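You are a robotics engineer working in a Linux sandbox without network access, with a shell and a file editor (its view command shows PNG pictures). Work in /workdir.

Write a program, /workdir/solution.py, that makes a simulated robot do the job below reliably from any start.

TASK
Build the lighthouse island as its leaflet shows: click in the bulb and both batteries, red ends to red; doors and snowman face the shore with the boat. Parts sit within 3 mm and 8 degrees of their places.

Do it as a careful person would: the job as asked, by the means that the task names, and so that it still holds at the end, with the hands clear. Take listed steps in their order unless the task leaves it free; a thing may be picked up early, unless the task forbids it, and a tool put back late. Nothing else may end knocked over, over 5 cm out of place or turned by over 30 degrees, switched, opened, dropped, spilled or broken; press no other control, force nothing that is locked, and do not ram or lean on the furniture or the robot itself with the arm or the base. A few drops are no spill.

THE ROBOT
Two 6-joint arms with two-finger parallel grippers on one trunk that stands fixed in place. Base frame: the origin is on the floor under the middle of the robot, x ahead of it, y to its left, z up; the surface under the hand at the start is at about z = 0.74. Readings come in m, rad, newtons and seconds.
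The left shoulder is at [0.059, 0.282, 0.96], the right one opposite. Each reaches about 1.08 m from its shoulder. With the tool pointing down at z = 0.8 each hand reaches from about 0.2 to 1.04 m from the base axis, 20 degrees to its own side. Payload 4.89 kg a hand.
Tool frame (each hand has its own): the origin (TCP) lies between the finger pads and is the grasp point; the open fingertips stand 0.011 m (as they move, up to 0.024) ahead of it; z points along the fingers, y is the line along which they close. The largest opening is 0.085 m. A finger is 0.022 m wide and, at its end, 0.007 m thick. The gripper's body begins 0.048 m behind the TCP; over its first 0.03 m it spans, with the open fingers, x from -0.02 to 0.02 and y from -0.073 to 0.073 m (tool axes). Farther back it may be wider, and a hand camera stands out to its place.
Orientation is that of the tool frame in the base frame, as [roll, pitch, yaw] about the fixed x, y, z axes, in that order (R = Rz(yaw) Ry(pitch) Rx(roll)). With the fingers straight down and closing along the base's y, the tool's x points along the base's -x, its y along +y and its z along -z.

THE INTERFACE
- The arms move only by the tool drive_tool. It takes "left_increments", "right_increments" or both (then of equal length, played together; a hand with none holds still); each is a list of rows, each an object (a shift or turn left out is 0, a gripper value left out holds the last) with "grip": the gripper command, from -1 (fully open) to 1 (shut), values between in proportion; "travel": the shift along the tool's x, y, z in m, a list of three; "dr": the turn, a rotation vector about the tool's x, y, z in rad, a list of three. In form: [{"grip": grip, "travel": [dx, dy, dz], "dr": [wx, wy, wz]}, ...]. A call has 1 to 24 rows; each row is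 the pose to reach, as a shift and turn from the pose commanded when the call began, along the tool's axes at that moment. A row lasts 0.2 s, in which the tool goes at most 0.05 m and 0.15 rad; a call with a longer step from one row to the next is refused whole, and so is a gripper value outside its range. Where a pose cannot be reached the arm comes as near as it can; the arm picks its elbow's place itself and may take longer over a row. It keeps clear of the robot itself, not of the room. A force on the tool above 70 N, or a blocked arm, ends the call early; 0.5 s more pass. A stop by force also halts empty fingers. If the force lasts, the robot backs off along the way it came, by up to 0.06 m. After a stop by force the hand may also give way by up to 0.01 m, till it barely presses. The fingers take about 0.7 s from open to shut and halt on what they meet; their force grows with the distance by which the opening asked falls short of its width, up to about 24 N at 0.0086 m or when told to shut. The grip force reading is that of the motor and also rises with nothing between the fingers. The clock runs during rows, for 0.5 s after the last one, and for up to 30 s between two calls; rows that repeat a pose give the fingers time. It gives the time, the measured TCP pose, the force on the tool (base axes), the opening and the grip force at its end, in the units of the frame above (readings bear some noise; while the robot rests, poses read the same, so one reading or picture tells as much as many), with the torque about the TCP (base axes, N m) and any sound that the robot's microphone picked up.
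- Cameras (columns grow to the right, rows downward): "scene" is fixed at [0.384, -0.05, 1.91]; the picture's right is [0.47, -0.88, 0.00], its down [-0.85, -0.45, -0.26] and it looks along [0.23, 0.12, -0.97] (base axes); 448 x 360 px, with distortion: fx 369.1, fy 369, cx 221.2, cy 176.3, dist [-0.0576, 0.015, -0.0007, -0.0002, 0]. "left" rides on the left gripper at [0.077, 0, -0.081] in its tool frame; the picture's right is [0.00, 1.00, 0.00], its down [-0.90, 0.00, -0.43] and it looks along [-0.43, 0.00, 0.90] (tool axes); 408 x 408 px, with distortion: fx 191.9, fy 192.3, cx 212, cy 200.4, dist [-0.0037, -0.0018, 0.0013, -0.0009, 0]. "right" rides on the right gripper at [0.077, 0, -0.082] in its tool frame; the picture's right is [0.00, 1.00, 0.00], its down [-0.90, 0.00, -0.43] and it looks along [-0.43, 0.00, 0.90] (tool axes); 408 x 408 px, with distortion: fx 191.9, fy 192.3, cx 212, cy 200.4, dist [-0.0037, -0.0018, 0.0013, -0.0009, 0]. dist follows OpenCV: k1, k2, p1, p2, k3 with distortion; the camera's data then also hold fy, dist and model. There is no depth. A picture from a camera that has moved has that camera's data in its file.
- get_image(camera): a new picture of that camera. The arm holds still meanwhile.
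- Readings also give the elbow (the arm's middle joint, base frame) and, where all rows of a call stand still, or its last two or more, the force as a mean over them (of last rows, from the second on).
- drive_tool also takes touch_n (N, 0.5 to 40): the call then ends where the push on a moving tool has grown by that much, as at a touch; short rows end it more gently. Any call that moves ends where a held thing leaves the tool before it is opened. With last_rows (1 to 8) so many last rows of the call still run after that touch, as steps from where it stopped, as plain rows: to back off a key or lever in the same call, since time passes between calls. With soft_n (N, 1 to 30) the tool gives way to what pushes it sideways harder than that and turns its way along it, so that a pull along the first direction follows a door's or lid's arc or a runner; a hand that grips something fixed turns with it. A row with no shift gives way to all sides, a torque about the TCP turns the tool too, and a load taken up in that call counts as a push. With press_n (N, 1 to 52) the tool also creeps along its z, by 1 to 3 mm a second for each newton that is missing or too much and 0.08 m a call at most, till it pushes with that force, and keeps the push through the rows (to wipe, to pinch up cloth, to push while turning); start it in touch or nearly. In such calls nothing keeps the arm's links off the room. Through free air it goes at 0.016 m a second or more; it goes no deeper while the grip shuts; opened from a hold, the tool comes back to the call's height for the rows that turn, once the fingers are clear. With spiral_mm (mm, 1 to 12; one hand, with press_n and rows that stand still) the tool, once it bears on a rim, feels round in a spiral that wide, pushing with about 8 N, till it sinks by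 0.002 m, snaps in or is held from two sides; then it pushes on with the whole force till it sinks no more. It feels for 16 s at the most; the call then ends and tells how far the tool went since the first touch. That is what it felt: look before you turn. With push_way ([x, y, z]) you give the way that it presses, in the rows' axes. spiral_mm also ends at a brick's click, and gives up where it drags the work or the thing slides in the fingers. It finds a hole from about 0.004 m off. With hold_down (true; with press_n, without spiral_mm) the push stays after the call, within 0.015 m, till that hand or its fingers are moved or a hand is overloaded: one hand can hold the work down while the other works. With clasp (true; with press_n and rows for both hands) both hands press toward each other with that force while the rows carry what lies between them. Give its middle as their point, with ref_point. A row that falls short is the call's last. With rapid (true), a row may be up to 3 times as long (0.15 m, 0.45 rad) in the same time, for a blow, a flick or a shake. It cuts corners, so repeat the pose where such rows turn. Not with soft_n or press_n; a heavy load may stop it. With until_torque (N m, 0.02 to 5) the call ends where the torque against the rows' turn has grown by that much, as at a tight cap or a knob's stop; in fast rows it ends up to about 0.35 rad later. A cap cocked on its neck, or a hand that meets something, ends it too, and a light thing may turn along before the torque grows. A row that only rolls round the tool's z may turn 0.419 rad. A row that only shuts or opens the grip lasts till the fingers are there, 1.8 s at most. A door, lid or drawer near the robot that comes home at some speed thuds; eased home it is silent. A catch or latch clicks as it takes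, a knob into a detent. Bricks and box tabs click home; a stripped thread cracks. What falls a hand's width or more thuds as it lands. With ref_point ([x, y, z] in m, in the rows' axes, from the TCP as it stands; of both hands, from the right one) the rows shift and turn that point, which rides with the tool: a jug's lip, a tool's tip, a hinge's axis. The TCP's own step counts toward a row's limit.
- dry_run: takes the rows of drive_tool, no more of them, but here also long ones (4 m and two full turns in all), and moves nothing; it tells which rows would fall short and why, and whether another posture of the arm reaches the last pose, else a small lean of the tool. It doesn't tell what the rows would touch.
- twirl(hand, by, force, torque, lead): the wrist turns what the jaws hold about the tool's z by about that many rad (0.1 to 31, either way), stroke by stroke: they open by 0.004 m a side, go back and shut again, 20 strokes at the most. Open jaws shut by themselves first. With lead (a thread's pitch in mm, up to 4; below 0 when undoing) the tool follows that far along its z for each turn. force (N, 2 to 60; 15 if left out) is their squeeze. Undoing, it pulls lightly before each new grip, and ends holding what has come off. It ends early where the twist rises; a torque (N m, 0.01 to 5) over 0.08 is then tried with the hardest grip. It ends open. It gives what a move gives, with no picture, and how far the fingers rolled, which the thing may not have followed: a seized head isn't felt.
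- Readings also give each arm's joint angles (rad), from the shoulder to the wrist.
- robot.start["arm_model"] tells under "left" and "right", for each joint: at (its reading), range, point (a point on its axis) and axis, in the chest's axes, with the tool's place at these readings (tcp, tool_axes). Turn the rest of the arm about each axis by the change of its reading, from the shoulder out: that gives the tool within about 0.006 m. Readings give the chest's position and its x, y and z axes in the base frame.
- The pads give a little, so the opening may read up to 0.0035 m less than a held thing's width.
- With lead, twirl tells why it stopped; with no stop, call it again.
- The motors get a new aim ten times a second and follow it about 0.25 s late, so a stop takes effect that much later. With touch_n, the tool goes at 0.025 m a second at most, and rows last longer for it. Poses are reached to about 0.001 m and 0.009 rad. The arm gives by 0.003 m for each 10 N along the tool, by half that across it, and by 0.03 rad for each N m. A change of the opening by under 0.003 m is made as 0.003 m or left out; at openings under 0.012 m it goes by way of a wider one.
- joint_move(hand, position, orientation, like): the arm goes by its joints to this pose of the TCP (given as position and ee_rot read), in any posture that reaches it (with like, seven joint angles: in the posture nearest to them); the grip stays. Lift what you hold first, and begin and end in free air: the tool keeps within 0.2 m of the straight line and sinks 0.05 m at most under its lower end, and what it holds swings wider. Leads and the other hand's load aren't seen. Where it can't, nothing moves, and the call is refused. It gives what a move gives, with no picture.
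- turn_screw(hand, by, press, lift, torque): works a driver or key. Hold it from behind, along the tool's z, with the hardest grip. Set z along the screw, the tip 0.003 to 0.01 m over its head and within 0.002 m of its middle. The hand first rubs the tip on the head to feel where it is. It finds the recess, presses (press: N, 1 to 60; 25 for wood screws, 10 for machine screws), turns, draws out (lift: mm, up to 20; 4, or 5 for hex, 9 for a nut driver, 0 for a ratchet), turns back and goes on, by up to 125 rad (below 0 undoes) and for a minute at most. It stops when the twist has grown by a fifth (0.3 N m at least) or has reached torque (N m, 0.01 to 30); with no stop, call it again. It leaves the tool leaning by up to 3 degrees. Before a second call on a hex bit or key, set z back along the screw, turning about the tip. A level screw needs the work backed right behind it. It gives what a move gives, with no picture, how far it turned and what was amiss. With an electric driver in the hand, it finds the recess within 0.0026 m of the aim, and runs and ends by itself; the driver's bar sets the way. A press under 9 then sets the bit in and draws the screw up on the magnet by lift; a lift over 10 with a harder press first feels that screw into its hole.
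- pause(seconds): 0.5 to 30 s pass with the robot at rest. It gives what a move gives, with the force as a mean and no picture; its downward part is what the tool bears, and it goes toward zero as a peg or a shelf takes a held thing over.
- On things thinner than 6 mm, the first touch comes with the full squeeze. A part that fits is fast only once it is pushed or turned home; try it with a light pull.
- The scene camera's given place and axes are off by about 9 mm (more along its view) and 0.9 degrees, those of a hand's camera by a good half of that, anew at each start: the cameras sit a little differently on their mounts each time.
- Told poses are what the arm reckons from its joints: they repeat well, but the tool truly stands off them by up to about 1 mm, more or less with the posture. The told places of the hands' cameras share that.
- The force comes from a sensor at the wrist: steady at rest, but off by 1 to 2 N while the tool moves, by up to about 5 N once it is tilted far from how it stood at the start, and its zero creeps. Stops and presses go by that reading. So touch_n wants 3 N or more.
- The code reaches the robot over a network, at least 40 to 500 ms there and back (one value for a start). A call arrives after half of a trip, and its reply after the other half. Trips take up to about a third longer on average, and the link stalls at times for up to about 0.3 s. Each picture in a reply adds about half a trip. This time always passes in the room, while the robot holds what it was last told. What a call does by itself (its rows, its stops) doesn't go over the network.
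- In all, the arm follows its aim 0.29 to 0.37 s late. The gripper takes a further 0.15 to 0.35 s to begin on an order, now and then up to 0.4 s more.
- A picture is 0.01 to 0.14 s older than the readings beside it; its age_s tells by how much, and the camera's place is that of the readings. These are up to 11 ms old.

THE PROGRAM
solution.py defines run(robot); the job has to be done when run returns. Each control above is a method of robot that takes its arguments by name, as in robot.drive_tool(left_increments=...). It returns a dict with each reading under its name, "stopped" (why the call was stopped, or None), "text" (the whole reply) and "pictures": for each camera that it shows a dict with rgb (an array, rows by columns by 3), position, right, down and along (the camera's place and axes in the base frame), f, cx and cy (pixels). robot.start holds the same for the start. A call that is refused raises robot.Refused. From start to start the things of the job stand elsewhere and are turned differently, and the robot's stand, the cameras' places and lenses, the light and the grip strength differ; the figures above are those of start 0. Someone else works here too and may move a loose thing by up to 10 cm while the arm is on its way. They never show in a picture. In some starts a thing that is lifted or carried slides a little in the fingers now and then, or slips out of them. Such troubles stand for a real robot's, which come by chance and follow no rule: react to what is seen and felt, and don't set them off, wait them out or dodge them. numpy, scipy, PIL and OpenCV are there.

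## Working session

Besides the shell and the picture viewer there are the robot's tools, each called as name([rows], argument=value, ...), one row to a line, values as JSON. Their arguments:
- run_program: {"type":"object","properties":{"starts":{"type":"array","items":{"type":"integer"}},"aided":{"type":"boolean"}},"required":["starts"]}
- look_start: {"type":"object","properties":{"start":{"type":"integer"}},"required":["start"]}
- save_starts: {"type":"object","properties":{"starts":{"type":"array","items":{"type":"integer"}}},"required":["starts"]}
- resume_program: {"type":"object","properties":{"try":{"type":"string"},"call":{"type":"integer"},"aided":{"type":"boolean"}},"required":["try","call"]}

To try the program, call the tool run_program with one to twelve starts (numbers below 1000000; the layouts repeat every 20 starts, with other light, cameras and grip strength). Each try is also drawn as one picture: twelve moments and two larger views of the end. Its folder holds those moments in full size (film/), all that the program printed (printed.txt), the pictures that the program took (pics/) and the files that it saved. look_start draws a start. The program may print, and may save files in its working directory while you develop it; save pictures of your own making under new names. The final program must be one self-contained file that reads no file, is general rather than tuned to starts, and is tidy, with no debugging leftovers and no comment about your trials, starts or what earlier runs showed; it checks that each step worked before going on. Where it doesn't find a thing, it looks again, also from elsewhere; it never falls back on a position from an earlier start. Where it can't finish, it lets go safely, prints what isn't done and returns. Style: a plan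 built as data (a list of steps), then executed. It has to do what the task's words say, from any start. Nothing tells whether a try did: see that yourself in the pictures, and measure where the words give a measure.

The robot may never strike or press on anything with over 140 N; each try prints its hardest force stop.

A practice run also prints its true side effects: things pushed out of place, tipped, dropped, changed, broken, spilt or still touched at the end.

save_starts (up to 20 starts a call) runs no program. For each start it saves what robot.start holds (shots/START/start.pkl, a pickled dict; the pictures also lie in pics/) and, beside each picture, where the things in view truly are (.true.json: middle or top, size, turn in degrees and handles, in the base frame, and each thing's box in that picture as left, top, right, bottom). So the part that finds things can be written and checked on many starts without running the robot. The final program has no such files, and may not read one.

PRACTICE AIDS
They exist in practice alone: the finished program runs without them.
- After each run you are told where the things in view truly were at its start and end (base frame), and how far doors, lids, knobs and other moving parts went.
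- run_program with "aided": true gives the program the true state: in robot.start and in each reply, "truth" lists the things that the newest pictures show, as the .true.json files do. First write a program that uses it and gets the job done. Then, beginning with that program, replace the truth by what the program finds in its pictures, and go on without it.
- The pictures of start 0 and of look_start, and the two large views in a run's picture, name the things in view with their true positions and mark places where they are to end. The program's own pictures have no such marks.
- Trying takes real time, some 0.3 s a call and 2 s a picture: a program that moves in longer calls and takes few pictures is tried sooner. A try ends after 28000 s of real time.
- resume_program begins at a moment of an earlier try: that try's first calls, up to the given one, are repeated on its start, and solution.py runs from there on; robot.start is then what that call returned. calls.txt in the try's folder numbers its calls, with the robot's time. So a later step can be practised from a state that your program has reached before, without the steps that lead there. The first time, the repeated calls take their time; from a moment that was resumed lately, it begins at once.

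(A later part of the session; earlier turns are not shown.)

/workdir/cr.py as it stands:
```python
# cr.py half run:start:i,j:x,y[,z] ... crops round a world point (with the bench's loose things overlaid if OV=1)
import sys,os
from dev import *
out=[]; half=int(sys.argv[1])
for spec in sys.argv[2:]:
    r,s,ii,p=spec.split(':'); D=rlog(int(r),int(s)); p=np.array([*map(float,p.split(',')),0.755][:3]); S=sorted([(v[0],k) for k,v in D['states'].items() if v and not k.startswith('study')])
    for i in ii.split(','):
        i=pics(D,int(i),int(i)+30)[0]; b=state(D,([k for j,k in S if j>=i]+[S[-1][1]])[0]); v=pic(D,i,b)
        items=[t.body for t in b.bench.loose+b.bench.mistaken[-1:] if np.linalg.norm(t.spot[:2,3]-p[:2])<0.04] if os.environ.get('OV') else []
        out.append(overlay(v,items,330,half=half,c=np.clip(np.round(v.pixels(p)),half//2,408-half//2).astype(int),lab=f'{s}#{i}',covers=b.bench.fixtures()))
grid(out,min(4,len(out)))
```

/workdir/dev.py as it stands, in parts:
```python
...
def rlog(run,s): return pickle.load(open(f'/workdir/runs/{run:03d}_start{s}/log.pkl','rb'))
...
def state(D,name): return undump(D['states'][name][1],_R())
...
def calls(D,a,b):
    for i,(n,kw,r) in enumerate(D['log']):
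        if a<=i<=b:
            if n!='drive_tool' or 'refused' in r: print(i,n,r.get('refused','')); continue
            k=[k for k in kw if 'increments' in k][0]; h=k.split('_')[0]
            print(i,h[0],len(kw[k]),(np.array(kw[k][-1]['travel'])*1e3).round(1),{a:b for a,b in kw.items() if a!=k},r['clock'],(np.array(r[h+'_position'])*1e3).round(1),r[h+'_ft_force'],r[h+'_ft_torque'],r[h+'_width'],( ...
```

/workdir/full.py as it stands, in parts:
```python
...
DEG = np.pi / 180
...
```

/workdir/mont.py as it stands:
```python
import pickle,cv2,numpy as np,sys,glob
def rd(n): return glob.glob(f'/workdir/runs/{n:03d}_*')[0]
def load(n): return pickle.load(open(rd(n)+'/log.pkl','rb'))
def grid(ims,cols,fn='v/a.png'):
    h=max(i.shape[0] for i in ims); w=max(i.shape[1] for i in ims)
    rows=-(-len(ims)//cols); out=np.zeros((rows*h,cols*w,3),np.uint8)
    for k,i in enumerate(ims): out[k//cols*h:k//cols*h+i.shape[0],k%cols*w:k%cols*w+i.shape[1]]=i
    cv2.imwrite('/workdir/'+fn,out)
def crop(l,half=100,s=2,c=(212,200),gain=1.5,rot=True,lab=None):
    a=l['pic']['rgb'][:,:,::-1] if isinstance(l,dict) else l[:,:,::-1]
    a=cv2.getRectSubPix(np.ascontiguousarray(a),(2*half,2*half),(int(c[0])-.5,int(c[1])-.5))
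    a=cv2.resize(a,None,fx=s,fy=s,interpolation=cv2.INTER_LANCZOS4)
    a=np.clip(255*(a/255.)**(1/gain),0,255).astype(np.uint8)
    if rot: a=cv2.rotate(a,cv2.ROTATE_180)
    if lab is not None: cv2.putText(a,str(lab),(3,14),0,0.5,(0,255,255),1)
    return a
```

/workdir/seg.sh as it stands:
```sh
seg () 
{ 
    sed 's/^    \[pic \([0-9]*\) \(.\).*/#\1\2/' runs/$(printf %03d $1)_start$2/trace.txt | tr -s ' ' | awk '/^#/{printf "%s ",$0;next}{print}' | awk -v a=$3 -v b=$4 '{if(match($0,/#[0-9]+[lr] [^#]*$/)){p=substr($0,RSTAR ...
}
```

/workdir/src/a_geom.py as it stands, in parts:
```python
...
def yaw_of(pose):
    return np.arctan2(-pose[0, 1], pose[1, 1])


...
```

```bash
cd /workdir && . ./seg.sh; seg 33 177 188 262 | grep -v '^PRINT' | head -30 | cut -c1-150; python - <<'E'
from dev import *
D=rlog(33,177); calls(D,88,91); calls(D,105,106);calls(D,117,118); calls(D,149,150)
b=state(D,'front battery'); print(b.bench.leaflet[:3,3],yaw_of(b.bench.leaflet)/DEG)
for i,(n,k,r) in enumerate(D['log'][:200]):
    T=r.get('truth') or []; T=T['things'] if isinstance(T,dict) else T
    for t in T:
        if 'leaflet' in t['name'] and i%40==3 or 'batt' in t['name'] and i>80: print(i,t)
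E
python cr.py 70 33:177:83,85,89,104:0.87,0,0.75
```

```text
#182l #184l #186l #188l study battery 3 0 [ 0.87 -0. 0.74] 0. 0.54
thing 0 [ 0.87 -0. 0.74] 0.54
route left 16.22 87.92 -20. 0. 14.
#190l refind battery 0.62 [ 0.12 -0.1 ] 0.2
TROUBLE the fingers met something beside the battery
#194l #196l #198l #200l study battery 3 0 [ 0.87 -0. 0.74] 0. 0.58
thing 0 [ 0.87 -0. 0.74] 0.58
route left 16.4 -92.02 30. 0. 7.
#203l refind battery 0.45 [ 0.51 -0.66] -0.59
TROUBLE the fingers met something beside the battery
#207l #209l #211l #213l study battery 3 0 [ 0.87 -0. 0.74] 0. 0.57
thing 0 [ 0.87 -0. 0.74] 0.57
route right 15.97 -91.92 -0. 0. 14.
lag 0 [-2.31 1.73 -2.06] [ 0.09 0.4 -0.15]
lag 1 [-2.41 2.13 -2.06] [ 0.09 0.29 -0.09]
lag 0 [-1.7 1.65 0.05] [-0.21 -0.17 0.19]
lag 1 [-1.79 1.85 -0.25] [-0.21 -0.17 0.19]
#220r refind battery 0.64 [0.41 1.54] -0.36
gripped battery 13.7 [-0.13 0.09 -0.05] [-0.3 0.2 0. ]
#223r held [ 0.5 0.04 -0.38] 0.76
DROP front battery [ 0.77 -0.01 0.86]
TROUBLE the battery slipped out of the fingers
#228r #230r #232r #234r study battery 3 0 [ 0.8 -0.01 0.74] 0. 0.56
thing 0 [ 0.8 -0.01 0.74] 0.56
route left 5.9 -91.24 -0. 0. 14.
lag 0 [-2.54 -2.74 -0.13] [0.03 0.11 0.18]
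lag 1 [-2.34 -2.65 -0.23] [-0.09 -0. 0.07]
#239l refind battery 0.7 [-0.05 -1.61] 0.16
gripped battery 14.1 [ 0.81 0.19 -0.06] [ 0.7 -0.2 1.8]
#242l held [ 0.04 -0.05 -0.23] 0.75
88 r 7 [29.7 -1.9 32.2] {} 204.9 [871.1  -7.2 798.9] [-0.1, -0.4, 0.2] [0.05, -0.03, 0.0] 0.0279  
89 get_image 
90 r 3 [10.8 -0.5 27.9] {'touch_n': 7} 207.8 [871.6  -7.9 784.8] [-0.3, -0.2, -0.4] [0.05, -0.04, -0.03] 0.0279 stopped in row 3 (right hand): the force on the tool changed 
91 r 3 [-18.9  -0.2 -51.6] {} 209.5 [871.9  -7.8 840.6] [0.2, -0.3, -0.6] [0.07, 0.02, -0.02] 0.0279  
105 l 3 [ 3.7  0.2 31.9] {'touch_n': 7} 255.0 [871.5   3.6 773.3] [0.8, 0.1, 0.0] [-0.01, 0.1, -0.03] 0.0207 stopped in row 3 (left hand): the force on the tool changed  
106 l 3 [ -9.4  -0.  -54.2] {} 256.7 [871.8   4.6 828.3] [1.0, 0.2, 0.0] [-0.02, 0.12, -0.04] 0.0207  
117 l 3 [-9.5  0.2 28.7] {'touch_n': 7} 290.8 [871.5   7.2 772.6] [0.3, 0.0, 0.5] [0.03, 0.03, -0.04] 0.0207 stopped in row 3 (left hand): the force on the tool changed  
118 l 3 [ 18.9  -0.1 -51.6] {} 292.6 [871.9   7.2 827.4] [0.6, 0.3, -0.2] [-0.03, 0.08, -0.05] 0.0207  
149 r 3 [ 0.1 -0.2 31.6] {'touch_n': 7} 388.3 [870.3   0.9 772.4] [0.0, -0.1, -0.2] [0.05, 0.06, 0.01] 0.0272 stopped in row 3 (right hand): the force on the tool changed 
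150 r 3 [  0.   -0.2 -55. ] {} 390.0 [871.1   1.2 828.7] [0.1, 0.0, -0.5] [0.01, 0.01, -0.01] 0.0272  
[ 0.895 -0.001  0.74 ] -1.7472266544299109
```

View /workdir/v/a.png

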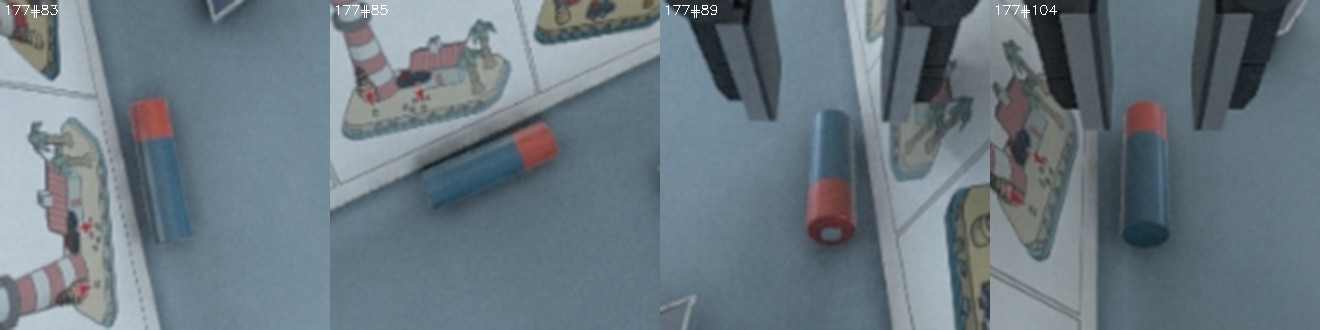

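```bash
cd /workdir && cat mode.txt && wc -l src/*.py && cat src/a_geom.py src/b_parts.py
```

```text
job 9
   211 src/a_geom.py
   279 src/b_parts.py
   272 src/c_view.py
   306 src/d_find.py
   327 src/e_arm.py
   203 src/f_bench.py
   643 src/g_job.py
  2241 total
"""Builds the lighthouse island in the order of its leaflet.

The hand cameras are calibrated on the island, the parts are found by matching
their shapes, and each is fetched, measured in the hand, set in by touch and
checked in a picture. Shapes are given in millimetres, poses in metres.
"""
from collections import Counter, namedtuple
from dataclasses import dataclass, replace
from functools import cached_property, lru_cache
from itertools import islice, product

import cv2
import numpy as np
from scipy.optimize import least_squares
from scipy.spatial.transform import Rotation

MM = 1e-3
DEG = np.pi / 180
DEGREES = np.arange(360) * DEG
UP = np.array([0.0, 0.0, 1.0])
TABLE = 0.74
SAND = TABLE + 0.024
PLINTH = TABLE + 0.0305
RAISED = TABLE + 0.015
WORK_HALF_WIDTH = 0.58
TRACE = []  # dev
def trace(*a): TRACE.append(' '.join(np.array2string(np.asarray(x, float), precision=2, suppress_small=True) if isinstance(x, (np.ndarray, float, np.floating)) else str(x) for x in a))  # dev


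# ---------------------------------------------------------------- poses

def unit(v):
    v = np.asarray(v, float)
    return v / np.maximum(np.linalg.norm(v, axis=-1, keepdims=True), 1e-12)


def wrap(angle):
    return (angle + np.pi) % (2 * np.pi) - np.pi


def frame(place=(0, 0, 0), axes=None, yaw=0.0):
    pose = np.eye(4)
    pose[:3, 3] = place
    c, s = np.cos(yaw), np.sin(yaw)
    pose[:3, :3] = [[c, -s, 0], [s, c, 0], [0, 0, 1]] if axes is None else axes
    return pose


def twist(x):
    """The pose for a shift and a rotation vector."""
    return frame(x[:3], cv2.Rodrigues(np.array(x[3:6], float))[0])


def untwist(pose):
    return np.r_[pose[:3, 3], Rotation.from_matrix(pose[:3, :3]).as_rotvec()]


def inverse(pose):
    return frame(-pose[:3, :3].T @ pose[:3, 3], pose[:3, :3].T)


def apply(pose, points):
    return np.asarray(points, float) @ pose[:3, :3].T + pose[:3, 3]


def shifted(pose, by):
    return frame(pose[:3, 3] + by, pose[:3, :3])


def yaw_of(pose):
    return np.arctan2(-pose[0, 1], pose[1, 1])


def angle_between(a, b):
    return np.arccos(np.clip(unit(a) @ unit(b), -1, 1))


def gap(a, b):
    return np.linalg.norm(a[:3, 3] - b[:3, 3])


def in_batches(function, items, size):
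    """The function's results for all items, a few at a time to spare memory."""
    return np.concatenate([function(items[k:k + size]) for k in range(0, max(len(items), 1), size)])


# ---------------------------------------------------------------- shapes

def skin(loops, colours):
    """A surface over anticlockwise loops of points, with a colour for each band."""
    n = len(loops[0])
    i = np.arange(n)
    j = (i + 1) % n
    if isinstance(colours, str):
        colours = [colours] * (len(loops) - 1)
    faces = [np.r_[np.c_[i, j, j + n], np.c_[i, j + n, i + n]] + k * n for k in range(len(loops) - 1)]
    return np.concatenate(loops), np.concatenate(faces), np.repeat(colours, 2 * n)


def loft(outlines, colours):
    return skin([np.c_[xy, np.full(len(xy), z)] for xy, z in outlines], colours)


def lathe(profile, colours, n=32, at=(0, 0)):
    a = np.arange(n) * 2 * np.pi / n
    circle = np.c_[np.cos(a), np.sin(a)] * (1 + (np.pi / n) ** 2 / 3)
    return loft([(at + r * circle, z) for r, z in profile], colours)


def disc(r, z0, z1, colour, at=(0, 0), n=16):
    return lathe([(0, z0), (r, z0), (r, z1), (0, z1)], colour, n, at)


def prism(outline, z0, z1, colour):
    xy = np.array(outline, float)
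    a, b = xy[1] - xy[0], xy[2] - xy[1]
    xy = xy if a[0] * b[1] > a[1] * b[0] else xy[::-1]
    middle = np.tile(xy.mean(0), (len(xy), 1))
    return loft([(middle, z0), (xy, z0), (xy, z1), (middle, z1)], colour)


def rectangle(x0, x1, y0, y1):
    return np.array([(x0, y0), (x1, y0), (x1, y1), (x0, y1)], float)


def box(x0, x1, y0, y1, z0, z1, colour):
    return prism(rectangle(x0, x1, y0, y1), z0, z1, colour)


def moved(piece, pose):
    return (apply(pose, piece[0]),) + piece[1:]


Z_TO_X = frame(axes=[[0, 0, 1], [1, 0, 0], [0, 1, 0]])


class Mesh:
    """Coloured triangles. A clear thing shows by its hoops instead: radius, height, bright (1) or dark (-1)."""

    def __init__(self, pieces, hoops=()):
        around = np.arange(36) * 10 * DEG
        self.hoops = np.array([(r * MM * np.cos(a), r * MM * np.sin(a), z * MM, shade)
                               for r, z, shade in hoops for a in around]).reshape(-1, 4)
        self.points = np.concatenate([p[0] for p in pieces]) * MM
        starts = np.cumsum([0] + [len(p[0]) for p in pieces])
        owner = np.repeat(np.arange(len(pieces)), np.diff(starts))
        _, first, same = np.unique(np.c_[np.round(self.points * 1e6) + 0.0, owner], axis=0,
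                                   return_index=True, return_inverse=True)
        faces = first[same.ravel()][np.concatenate([p[1] + s for p, s in zip(pieces, starts)])]
        a, b, c = self.points[faces.T]
        normals = np.cross(b - a, c - a)
        real = np.linalg.norm(normals, axis=1) > 1e-12
        self.faces, self.normals = faces[real], unit(normals[real])
        self.colours = np.concatenate([p[2] for p in pieces])[real]
        self.opaque = self.colours != "glass"
        sides = {}
        for k, face in enumerate(self.faces.tolist()):
            for ends in zip(face, face[1:] + face[:1]):
                sides.setdefault((min(ends), max(ends)), []).append(k)
        self.edges = np.array(list(sides))
        self.sides = np.array([(s[0], s[-1]) for s in sides.values()])
        p, q = self.sides.T
        self.sharp = ((self.normals[p] * self.normals[q]).sum(1) < 0.8) | (self.colours[p] != self.colours[q])
        self.sharp |= p == q
        self.middle = (self.points.min(0) + self.points.max(0)) / 2
        self.radius = np.linalg.norm(self.points - self.middle, axis=1).max()

    @cached_property
    def cloud(self):
        """Points along all edges, thinned to one in 5 mm."""
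        a, b = self.points[self.edges.T]
        points = np.concatenate([self.points] + [a + share * (b - a) for share in np.linspace(0, 1, 16)[1:-1]])
        return points[np.unique(np.floor(points / (5 * MM)), axis=0, return_index=True)[1]]

    @cached_property
    def coat(self):
        """Points all over the faces, less than 2 mm apart."""
        def shares(a, b):
            return np.linspace(0, 1, 2 + int(np.linalg.norm(b - a) / (1.4 * MM)))[:, None]

        points = []
        for corners in self.points[self.faces]:
            lengths = np.linalg.norm(np.roll(corners, 1, 0) - np.roll(corners, 2, 0), axis=1)
            a, b, c = corners[np.argsort(lengths)]
            points.append((a + shares(a, b)[:, None] * (b + shares(b, c) * (c - b) - a)).reshape(-1, 3))
        return np.concatenate(points, dtype=np.float32)

    def facing(self, eye):
        """Which faces the eye has the front of; glass is looked through."""
        return (((eye - self.points[self.faces[:, 0]]) * self.normals).sum(1) > 0) & self.opaque

    def cast(self, eye, rays):
        """How far each unit ray from the eye goes till it meets a face, and which."""
        front = np.flatnonzero(self.facing(eye))
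        if not len(front):
            return np.full(len(rays), np.inf), np.zeros(len(rays), int)
        a, b, c = self.points[self.faces[front].T] - eye
        ab, bc, ca = (rays @ np.cross(p, q).T for p, q in ((a, b), (b, c), (c, a)))
        volume = (np.cross(a, b) * c).sum(1)
        depth = np.where((ab <= 0) & (bc <= 0) & (ca <= 0), volume / np.minimum(ab + bc + ca, -1e-15), np.inf)
        return depth.min(1), front[depth.argmin(1)]

    def hides(self, pose, eye, points):
        ways, eye = (points - eye) @ pose[:3, :3], apply(inverse(pose), eye)
        hidden = unit(ways) @ (self.middle - eye) > np.sqrt(max(((self.middle - eye) ** 2).sum() - self.radius ** 2, 0))
        if hidden.any():
            ways = ways[hidden]
            hidden[hidden] = self.cast(eye, unit(ways))[0] < np.linalg.norm(ways, axis=1) - 0.6 * MM
        return hidden


# ---------------------------------------------------------------- the kit

def octagon(x, y, cut):
    half = np.array([(x - cut, -y), (x, cut - y), (x, y - cut), (x - cut, y)])
    return np.r_[half, -half]


def slab(rim, z0, z1, r, colour):
    """A slab whose top edge is rounded."""
    normals = unit(np.roll(rim, -1, 0) - rim)[:, ::-1] * (-1, 1)
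    inward = normals + np.roll(normals, 1, 0)
    inward /= (inward * normals).sum(1, keepdims=True)
    bends = [(rim + inward * (r - r * np.cos(a)), z1 - r + r * np.sin(a)) for a in np.arange(4) * 30 * DEG]
    return loft([(rim, z0), *bends, (0 * rim, z1)], colour)


def island_mesh():
    shore = np.array([(99.5, -69), (107.9, -66), (130, -43.9), (133, -35.5),
                      (133, 40.6), (129.8, 48.7), (112.7, 65.8), (104.6, 69)])
    pieces = [slab(np.r_[shore, -shore], 13.3, 23.9, 5.6, "sand"),
              disc(23.35, 24, 29.3, "white", (-85, 18), 32), box(-13.3, 57.3, 1.75, 54.25, 24, 29.9, "dark")]
    for y in (13.5, 42.5):
        pieces += [box(48.2, 51.1, y - 4.7, y + 4.7, 30, 40.9, "red"),
                   box(-7, -4.2, y - 4.7, y + 4.7, 30, 40.9, "white")]
        pieces += [box(13.2, 30.8, y + s * 7.5, y + s * 10.4, 30, 37.1, "dark") for s in (1, -1)]
    pieces += [disc(3.95, 24, 31.4, "sand", at) for at in ((106, 36), (100, -38), (-80, -46))]
    pieces += [box(x - 3.75, x + 3.75, -46 + s * 10.65, -46 + s * 14.35, 24, 29.2, "brown")
               for x in (4, -16) for s in (1, -1)]
    return Mesh(pieces + [box(-32.9, -29.1, -50.75, -41.25, 24, 29.2, "brown")])


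def ring_mesh(r, colour):
    return Mesh([lathe([(0, 7.5), (r - 5, 7.5), (r - 5, 0), (r, 0), (r - 2.3, 26), (r - 7.7, 26), (r - 7.7, 31.8),
                        (r - 8.9, 33), (0, 33)], colour)])


def battery_mesh():
    body = lathe([(0, -24.7), (6.8, -24.7), (6.8, 10.9), (6.8, 24.5), (0, 24.5)], ["blue", "blue", "red", "red"], 20)
    return Mesh([moved(body, Z_TO_X)])


def cottage_mesh():
    outer, inner = rectangle(-39, 39, -30, 30), rectangle(-36, 36, -27, 27)
    return Mesh([loft([(inner, 0), (outer, 0), (outer, 37.6), (inner, 37.6), (inner, 0)], "mint")])


def roof_mesh():
    return Mesh([box(-35.3, 35.3, -26.4, 26.4, 0, 7.5, "white"),
                 moved(prism([(-34.2, 7.5), (34.2, 7.5), (0, 26.5)], -43, 43, "red"), Z_TO_X),
                 box(-7.9, 7.9, -7.9, 7.9, 22, 43.3, "white")])


def gallery_mesh():
    return Mesh([lathe([(0, 7.5), (13, 7.5), (13, 0), (18, 0), (26.9, 8), (26.9, 12), (20.6, 12), (20.6, 16.6),
                        (17.4, 16.6), (17.4, 12), (0, 12)], "dark"),
                 lathe([(0, 12), (3.4, 12), (3.4, 18.8), (2.4, 19.8), (0, 19.8)], "yellow", 12),
                 lathe([(25.1, 19.7), (26.5, 19.7), (26.5, 21.1), (25.1, 21.1), (25.1, 19.7)], "glass")])


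def bulb_mesh():
    return Mesh([lathe([(0, 0), (6.4, 0), (6.4, 11.2), (5.7, 11.21), (7.2, 15.2), (6.1, 21.1), (2, 25.2), (0, 25.2)],
                       ["green"] * 3 + ["yellow"] * 4, 20)])


def pane_mesh():
    return Mesh([lathe([(14.3, 0), (17, 0), (17, 36), (14.3, 36), (14.3, 0)], "glass")],
                [(16.1, 0.4, 1), (16, 7, -1), (16, 27.2, -1), (15.6, 36.1, 1)])


def dome_mesh():
    return Mesh([lathe([(0, 0), (13.3, 0), (13.3, 6.7), (19.9, 6.7), (19.9, 9.7), (14.2, 16), (5.9, 20.5),
                        (5.9, 29.2), (3, 34), (0, 34)], "red")])


def trunk_mesh():
    return Mesh([lathe([(0, 0), (12, 0), (6.7, 14), (6.1, 63.8), (4, 63.8), (4, 71.6), (3, 72.6), (0, 72.6)],
                       "brown", 20)])


def crown_mesh():
    stations = ((7.5, 2.6, 12.2), (11.9, 5.1, 14.9), (21.2, 5.4, 11.3), (28.7, 0.5, 1.3))
    leaf = skin([np.array([(r, -w, z - 0.6), (r, w, z - 0.6), (r, w, z), (r, -w, z)]) for r, w, z in stations],
                "green")
    stem = lathe([(0, 0), (8.1, 0), (8.1, 10.6), (6.7, 11.6), (6.6, 25.6), (2.8, 28.8), (0, 28.8)], "green", 16)
    return Mesh([moved(leaf, frame(yaw=k * 2 * np.pi / 7)) for k in range(7)] + [stem])


def snowman_mesh():
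    return Mesh([lathe([(0, 0), (12, 0), (14, 6.7), (12.1, 14.8), (6.9, 18.9), (9.7, 23.3), (9.5, 27.1), (8.6, 30.4),
                        (5.7, 34.1), (6.8, 36.7), (6.8, 41.1), (6.9, 43.7), (5.9, 43.7), (1.2, 51.5), (1.8, 53),
                        (0, 54.6)], ["sand"] * 10 + ["white", "white", "red", "white", "white"], 20)])


def boat_mesh():
    def deck(k):
        return np.array([(k - 30, k - 11.9), (9.1 - 0.3 * k, k - 13.9), (31.3 - 2 * k, 0),
                         (9.1 - 0.3 * k, 13.9 - k), (k - 30, 11.9 - k)])
    keel = np.array([(-26.3, -8.7), (8.3, -8.7), (20.5, 0), (8.3, 8.7), (-26.3, 8.7)])
    hull = loft([(0 * keel, 0), (keel, 0), (deck(0.5), 13.9), (deck(0), 15.4), (deck(1.4), 15.4), (0 * keel, 15.4)],
                ["navy", "navy", "white", "white", "navy"])
    return Mesh([hull, box(-3.8, 7.9, -4.9, 4.9, 15.4, 21.5, "green"), box(-21, -7.1, -6.6, 6.6, 15.4, 25.3, "red")])


@dataclass(frozen=True)
class Grip:
    """Fingers across `width` with their ends at `tips` or `past` beyond, no corner of them under `floor`.

    They may close by `give` further. Only a final grip serves to set the part in; the others to put it down better."""
    width: float
    tips: tuple
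    floor: float
    yaws: tuple = tuple(range(0, 360, 15))
    leans: tuple = (0, 10, -10, 20, -20, 30, -30)
    final: bool = True
    past: float = 0
    give: float = 4


@dataclass(frozen=True, eq=False)
class Rest:
    """A way to lie on the table: the grips there, the part's pose over its spot, and its symmetry seen from above.

    A part that has fallen over is let go in one of the `onward` poses, which are more upright, the best first.
    Sightings are weighed by `credit`: less for an unusual rest, more for one that shows faintly."""
    grips: tuple
    pose: np.ndarray
    turns: int
    onward: tuple = ()
    credit: float = 1

    @property
    def finals(self):
        return [grip for grip in self.grips if grip.final]


@dataclass(frozen=True)
class Front:
    """Marks on a part's -y side (radius, height, bearing, angle to the plain wall beside) and their contrast.

    They count as found when they show with the share `sure` of that contrast."""
    marks: tuple
    tone: int
    contrast: float
    sure: float


@dataclass(frozen=True, eq=False)
class Kind:
    """A sort of part, its usual rest first. Its shape is the same after 1 / `symmetry` of a turn, or any turn for 0."""
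    name: str
    mesh: Mesh
    colour: str
    symmetry: int
    rests: tuple
    front: Front = None

    @property
    def upright(self):
        return next(rest for rest in self.rests if rest.pose[2, 2] > 0.99)

    def colour_at(self, height):
        """The colour that tells it when it lies so high. Up on the sand, a thing of sand is told by its red."""
        return "red" if self.colour == "sand" and height > RAISED else self.colour

    @property
    def alike(self):
        """After which whole degrees of turn its shape is the same."""
        return np.arange(360) % (360 // (self.symmetry or 360)) == 0


def tilted(mesh, tilt, spin):
    """The pose over its spot of a part that is turned by `spin` and has its top tilted toward +x."""
    pose = twist((0, 0, 0, 0, tilt * DEG, 0)) @ frame(yaw=spin * DEG)
    x, _, z = apply(pose, mesh.points).T
    return shifted(pose, (-(x.min() + x.max()) / 2, 0, -z.min()))


def by_the_ends(length, give=4):
    """Grips on the ends of a lying part, off its middle so that it may lie against something."""
    return [Grip(length, (0, y, 2), 1.5, CROSSWISE, final=False, give=give) for y in (6, -6)]


def fallen_rest(mesh, tilt, onward, width, height, spin=0, credit=0.8, give=4):
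    """A fallen part is taken across `width`, at `height` from its foot, and turned about the closing line.

    Where that cannot be done, it is first moved by its other sides."""
    pose = tilted(mesh, tilt, spin)
    grips = (Grip(width, tuple(apply(pose, height * MM * UP) / MM), 1.2, ENDWISE,
                  (0, 15, -15, 30, -30, 40, -42, -52, -60), False, 6, give),
             *by_the_ends(np.ptp(apply(pose, mesh.points)[:, 0]) / MM, give=8))
    onward = tuple(shifted(tilted(mesh, lesser, spin), 4 * MM * UP) for lesser in onward)
    return Rest(grips, pose, int(tilt < 180), onward, credit)


def with_far(*grips):
    """The grips, and each once more with the leans that fetch a part from the end of the arm's reach."""
    return *grips, *(replace(grip, leans=(30, -30, 42, -42), final=False) for grip in grips)


def standing(name, mesh, colour, symmetry, *grips, front=None, falls=()):
    rests = Rest(with_far(*grips), np.eye(4), symmetry), *(fallen_rest(mesh, *fall) for fall in falls)
    return Kind(name, mesh, colour, symmetry, rests, front)


def ring(name, r, colour, front=None):
    tilts = [(95, (0, 15, 30)), (180, (95, 85))] + [(132, (30, 95))] * (r < 21)
    return standing(name, ring_mesh(r, colour), colour, 0, Grip(2 * r - 1.8, (0, 0, 8), 3), front=front,
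                    falls=[(*tilt, 2 * r - 1.8, 14) for tilt in tilts])


ENDWISE, CROSSWISE = (0, 180), (90, 270)
LEAFLET = Mesh([loft([(rectangle(x, x + 3, -214, 214), 5 + 1.555 * x) for x in (0, 172)], "white")])
SEA = Mesh([slab(octagon(139.4, 74.3, 26), 0.3, 12.5, 9, "water")])
ISLAND = standing("island", island_mesh(), "sand", 1)
BATTERY = Kind("battery", battery_mesh(), "red", 1, (
    Rest(with_far(Grip(13.7, (0, 0, 3.5), 1.5, ENDWISE), *by_the_ends(49.2)), frame((0, 0, 6.85 * MM)), 1),))
COTTAGE = standing("cottage", cottage_mesh(), "mint", 2, Grip(60, (0, 0, 20), 10, ENDWISE),
                   Grip(78, (0, 0, 20), 10, CROSSWISE, final=False),
                   front=Front(((30.3, 8, 0, 24), (30.3, 14, 0, 24), (30.3, 25, 0, 24)), 1, 0.7, 0.5))
ROOF = standing("roof", roof_mesh(), "red", 2, Grip(15.8, (0, 0, 26), 23.5, ENDWISE),
                Grip(15.8, (0, 0, 28.5), 24, CROSSWISE))
WIDEST = ring("widest ring", 29, "red",
              Front(tuple((29.3, z, bearing, 22) for z in (8, 14) for bearing in (-6, 0, 6)), 1, -0.6, 0.55))
WIDE = ring("wide ring", 26.8, "white")
MEDIUM = ring("medium ring", 24.6, "red")
NARROW = ring("narrow ring", 22.4, "white")
NARROWEST = ring("narrowest ring", 20.2, "red")
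GALLERY = standing("gallery", gallery_mesh(), "dark", 0, Grip(53.6, (0, 0, 4), 2), falls=[(180, (55, 70), 53.6, 10)])
BULB = Kind("bulb", bulb_mesh(), "yellow", 0, (
    Rest((Grip(14, (7.6, 0, 1.1), 1.1, (180,), (0, 5)), Grip(14, (5, 0, 3.3), 1, (180,), (12,)),
          *with_far(Grip(14, (2.6, 0, 1.5), 1.2, ENDWISE, (0, 10, -10), False), *by_the_ends(25.2))),
         frame((-12.6 * MM, 0, 7 * MM)) @ Z_TO_X, 1),
    Rest((Grip(14, (0, 0, 10), 9.5, leans=(0,)),), np.eye(4), 0, credit=0.8)))
PANE = standing("pane", pane_mesh(), "glass", 0, Grip(33, (0, 0, 15), 12), falls=[(90, (0, 12), 33, 22)])
DOME = standing("dome", dome_mesh(), "red", 0, Grip(11.5, (0, 0, 21.5), 18.5), falls=[(124, (15, 30), 39.5, 9)])
TRUNK = standing("palm trunk", trunk_mesh(), "brown", 0, Grip(13, (0, 0, 42), 30), falls=[(95, (0, 8), 13, 42)])
CROWN = standing("palm crown", crown_mesh(), "green", 7, Grip(14, (0, 0, 17), 16),
                 falls=[(136, (25, 40), 55, 4, 180 / 7, 0.8, 14)])
SNOWMAN = standing("snowman", snowman_mesh(), "sand", 0, Grip(18.4, (0, 0, 21), 17.5),
                   falls=[(100, (0, 10), 18.4, 29)],
                   front=Front(((13.2, 11.5, 0, 15), (9.9, 25.3, 0, 20), (6.9, 38.3, 22, 26), (6.9, 38.3, -22, 26)),
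                               0, -0.3, 0.75))
BOAT = standing("boat", boat_mesh(), "red", 1, Grip(25.2, (-9, 0, 6.5), 6, ENDWISE),
                Grip(59, (0, 0, 8), 3, CROSSWISE, final=False),
                falls=[(*tilt, 60, 12, spin, 1.1) for tilt in ((72, (0, 15)), (120, (15, 72))) for spin in (90, -90)]
                + [(166, (60, 75), 26, 14, 0, 1.1)])


# ---------------------------------------------------------------- the hand

LENS = twist([0.077, 0, -0.0812, 0, -0.4446, 0]) @ frame(yaw=90 * DEG)
OPEN = 0.0853


def tip_length(opening):
    """How far the fingertips stand ahead of the TCP; they swing on links."""
    return np.sqrt(0.0575 ** 2 - (opening / 2 - 0.0057) ** 2) - 0.033


@lru_cache(maxsize=None)
def gripper_mesh(opening_mm):
    """The gripper as it hides things from its camera, with a small margin."""
    h, t = opening_mm / 2, tip_length(opening_mm * MM) / MM
    links = ((11.5, [(h - 0.6, t + 0.5), (h - 0.6, t - 38), (h + 8.5, t - 38), (h + 8.5, t + 0.5)]),
             (8, [(h + 7, t - 2), (h + 7, t - 38), (h + 16, t - 38), (h + 14.5, t - 12)]),
             (14, [(h + 1, t - 37), (h + 1, t - 50), (h + 26, t - 58), (h + 32, t - 47), (h + 15, t - 35)]),
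             (19.5, [(h + 1, t - 43), (5, -75), (21, -84), (h + 15, t - 46)]),
             (12, [(h + 17, t - 52), (53, -82), (70, -78), (h + 33, t - 49)]))
    fingers = [moved(prism(np.array(outline) * (s, 1), -half, half, "dark"), Z_TO_X)
               for half, outline in links for s in (1, -1)]
    return Mesh(fingers + [box(-16, 16, -22, 22, -75, -48, "dark"), box(-30, 30, -45, 45, -75, -62, "dark")])


@lru_cache(maxsize=None)
def hand_cloud(opening_mm):
    """Points all over the gripper, its camera and its stem, in the tool frame."""
    rest = Mesh([disc(39, -200, -66, "dark", n=10), disc(56, -110, -82, "dark", n=12),
                 box(60, 102, -16, 16, -116, -72, "dark"), box(35, 85, -10, 10, -135, -95, "dark")])
    return np.r_[gripper_mesh(opening_mm).cloud, rest.cloud]
```

```bash
cd /workdir && cat src/f_bench.py
```

```text
# ---------------------------------------------------------------- what is where

def half_table(side):
    """Places from which pictures cover the left (1) or right (-1) half of the table."""
    return [(x, y * side) for y, xs in ((0.13, (0.46, 0.7, 0.95)), (0.39, (0.95, 0.7, 0.46))) for x in xs]


NEAR_RIM = [(0.3, 0.2), (0.3, -0.2)]


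def distinct(things):
    """Of sightings at one place, the clearest stays."""
    kept = []
    for thing in sorted(things, key=lambda t: -t.score - 0.2 * t.trusted):
        if not any(map(thing.overlaps, kept)):
            kept.append(thing)
    return kept


class Bench:
    """What is known of the table: island, leaflet, loose parts, the parts built in, and which to press or check."""
    FAINT, LIKELY, SURE, PLAIN = 0.16, 0.33, 0.5, 0.7

    def __init__(self):
        self.island = self.leaflet = None
        self.inner = np.array([(0.43, -0.2), (0.75, 0.2)])
        self.loose = []
        self.hints = []
        self.mistaken = []
        self.shunned = []
        self.built = {}
        self.doubted = set()
        self.unclicked = None

    def undone(self):
        return [step for step in PLAN if step not in self.built or step in self.doubted]

    def doubt(self):
        """Asks for a check of each built part that has no other over it."""
        built = [step for step in PLAN if step in self.built]
        self.doubted |= {step for k, step in enumerate(built)
                         if all(np.linalg.norm((step.seat - later.seat)[:2, 3]) > 0.02 for later in built[k + 1:])}

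    def buildings(self, without=None):
        return [(step.kind.mesh, self.island @ pose) for step, pose in self.built.items() if step is not without]

    def fixtures(self):
        bodies = [] if self.leaflet is None else [(LEAFLET, self.leaflet)]
        if self.island is not None:
            bodies += [(SEA, self.island), (ISLAND.mesh, self.island), *self.buildings()]
        return bodies

    def bodies(self, without=None):
        return self.fixtures() + [thing.body for thing in self.loose if not (without and thing.overlaps(without))]

    def relief(self, without=None):
        return Relief(self.bodies(without), sum(self.lacking(0).values()) <= 1, self.inner)

    def widen(self):
        """Takes the table to reach as far to the sides as parts lie on it."""
        sides = [thing.spot[1, 3] for thing in self.loose if thing.score > self.SURE]
        self.inner[:, 1] = max(min(sides + [-0.25]) + 0.05, -0.42), max(sides + [0.25]) - 0.05

    def lacking(self, score):
        """How many parts of each kind are neither built in nor seen so clearly."""
        needed = Counter(step.kind for step in PLAN if step not in self.built)
        return needed - Counter(thing.kind for thing in self.loose if thing.score > score)

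    def forget(self, thing):
        self.loose = [other for other in self.loose if not other.overlaps(thing)]

    def loosen(self, step, pose):
        """A built part that has to be set in anew."""
        del self.built[step]
        rest = step.kind.upright
        self.add([Thing(step.kind, rest, pose @ inverse(rest.pose), self.SURE)])

    def refuted(self, thing):
        """Whether such a sighting has come to nothing twice."""
        return sum(other.kind is thing.kind and other.overlaps(thing) for other in self.mistaken) > 1

    def add(self, things):
        self.loose = distinct([thing for thing in self.loose + things
                               if thing.trusted or thing.score > (self.PLAIN if self.refuted(thing) else self.LIKELY)])

    def notice(self, view, fallen=False, stray=None):
        """Drops what the picture shows to be gone, and adds the parts still needed, and the stray kind, that it shows.

        If parts may have fallen, the lacking ones are looked for in every way that they can lie, also on the island."""
        covers, found = self.fixtures(), []
        for thing in self.loose:
            points = apply(thing.pose, thing.kind.mesh.cloud[::5])
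            if gap(thing.spot, view.pose) < 0.4 and view.sees(points).all() and view.sees(
                    points + MM * UP, self.bodies(thing)).mean() > 0.9:
                again = sharpen([view], thing, covers)
                if again.score < 0.2:
                    self.forget(thing)
                else:
                    found.append(again)
        self.add(found)

        def wanted(places):
            free = (np.linalg.norm(places - view.eye, axis=1) < 0.5) & (abs(places[:, 1]) < WORK_HALF_WIDTH + 0.01)
            on_island = (abs(apply(inverse(self.island), places)[:, :2]) < (0.13, 0.07)).all(1)
            free &= on_island == (places[:, 2] > SAND - MM)
            for thing in self.loose:
                free &= ~thing.spans(places) | (thing.score < self.SURE)
            free[free] = view.sees(places[free] + 8 * MM * UP, covers)
            return free

        kinds = dict.fromkeys(step.kind for step in PLAN if step not in self.built or step.kind is stray)
        lost = [*self.lacking(self.SURE), stray] if fallen else []
        found = [sharpen([view], thing, covers) for kind in kinds
                 for rest, level in (product(kind.rests, (TABLE, SAND)) if kind in lost else [(kind.rests[0], TABLE)])
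                 for thing in guesses(view, kind, rest, level, wanted)]
        self.add(found)
        for kind in set(lost):
            self.hints += distinct([thing for thing in found if thing.kind is kind and thing.score > self.FAINT])

    def nearest(self, kind):
        """The loose part of the kind that lies nearest to the island, or None."""
        return min((t for t in self.loose if t.kind is kind), key=lambda t: gap(t.spot, self.island), default=None)

    def hint(self, kind, least):
        """The place where faint sightings of the kind that nothing accounts for add up most, if to the least."""
        def weight(hint):
            return hint.score + sum(other.score for other in hints if other.overlaps(hint))

        hints = [hint for hint in self.hints
                 if hint.kind is kind and not self.refuted(hint) and not any(map(hint.overlaps, self.loose))]
        return max((hint for hint in hints if weight(hint) > hint.score + least), key=weight, default=None)

    def free_spots(self, near):
        """Free places on the table within easy reach, well apart, the roomiest and nearest first."""
        (x0, y0), (x1, y1) = self.inner
        places = np.mgrid[x0:x1:0.02, y0:y1:0.02, 0:1].reshape(3, -1).T + TABLE * UP
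        room = self.relief().room(places)
        merit = np.minimum(room, 0.12) - 0.15 * np.linalg.norm(places - near, axis=1) - 0.2 * abs(places[:, 0] - 0.52)
        spots = []
        for place in places[room > 0.06][np.argsort(-merit[room > 0.06])]:
            if all(gap(frame(place), spot) > 0.07 for spot in spots + self.shunned[-3:]):
                spots.append(frame(place))
        return spots


# ---------------------------------------------------------------- ways to take and set down

Route = namedtuple("Route", "cost hand thing grip grasp goal slack")
FINGER_HALF, SLACK, RELEASE = 11, 14 * MM, 7 * MM


@lru_cache(maxsize=None)
def grasps(grip):
    """The tool poses of a grip, in the frame of the part's spot. Tips that a lean lifts far reach farther ahead."""
    tools = []
    for yaw, lean in product(grip.yaws, np.array(grip.leans) * DEG):
        x, y, z = grip.tips
        z -= grip.past * np.cos(lean)
        rise = max(0, grip.floor + FINGER_HALF * abs(np.sin(lean)) - z)
        if rise < 3.5 or not grip.final:
            ahead = grip.past * np.sin(lean) + (0 if rise < 3.5 else rise / np.tan(lean))
            place = apply(frame((x, y, z), yaw=yaw * DEG), (ahead, 0, rise))
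            tips = tool_pose(place * MM, yaw * DEG, lean)
            tools.append(tips @ frame((0, 0, -tip_length(grip.width * MM))))
    return np.array(tools)


def jaw_cloud(grip, wider):
    return np.r_[hand_cloud(round(grip.width)), hand_cloud(round(min(grip.width * MM + wider, OPEN) / MM))]


def routes(hands, thing, grips, goals, relief):
    """The best way for each hand and grip to bring the thing into one of the goal poses."""
    for hand, grip in product(hands if len(goals) else (), grips):
        taking = thing.spot @ grasps(grip)
        roll, taking = abs(taking[:, 2, 1]), np.array(list(map(levelled, taking)))
        wide, narrow = (hand.costs(taking, relief, jaw_cloud(grip, slack), 0.05) for slack in (SLACK, RELEASE))
        first = np.minimum(wide, narrow + 3) + 3 * abs(lean_of(taking)) + hand.staleness(taking)
        first += 0.2 * hand.turning(taking) + np.where(roll < 0.45, 15 * roll, np.inf)
        setting = np.array(goals)[:, None] @ inverse(thing.rest.pose) @ grasps(grip)
        goal, grasp = np.nonzero(np.isfinite(first) & (abs(setting[..., 2, 1]) < 0.02))
        if not len(goal):
            continue
        setting = setting[goal, grasp]
        costs = first[grasp] + hand.costs(setting, relief, jaw_cloud(grip, RELEASE), 0.04)
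        costs += 0.3 * abs(postures(hand.side, setting)[1] - postures(hand.side, taking)[1][grasp])
        costs += 2 * max(0, -hand.side * thing.spot[1, 3]) + (0 if grip.final else 2 + 2 * lean_of(setting) ** 2)
        costs += np.linalg.norm((setting - thing.spot)[:, :2, 3], axis=1)
        best, k = costs.argmin(), grasp[costs.argmin()]
        if np.isfinite(costs[best]):
            slack = SLACK if wide[k] < narrow[k] + 3 else RELEASE
            yield Route(costs[best], hand, thing, grip, grasps(grip)[k], goals[goal[best]], slack)


def rightings(hands, thing, spots, relief):
    """The ways to put a fallen thing down on one of the spots, as upright as can be."""
    spots = [spot @ frame(yaw=yaw) for spot in spots for yaw in DEGREES[::30]]
    turned = [replace(thing, spot=thing.spot @ frame(yaw=yaw)) for yaw in DEGREES[::360 if thing.rest.turns else 45]]
    for pose in thing.rest.onward:
        found = [route for each in turned for route in routes(hands, each, each.rest.grips, spots @ pose, relief)]
        if found:
            return found
    return []
```

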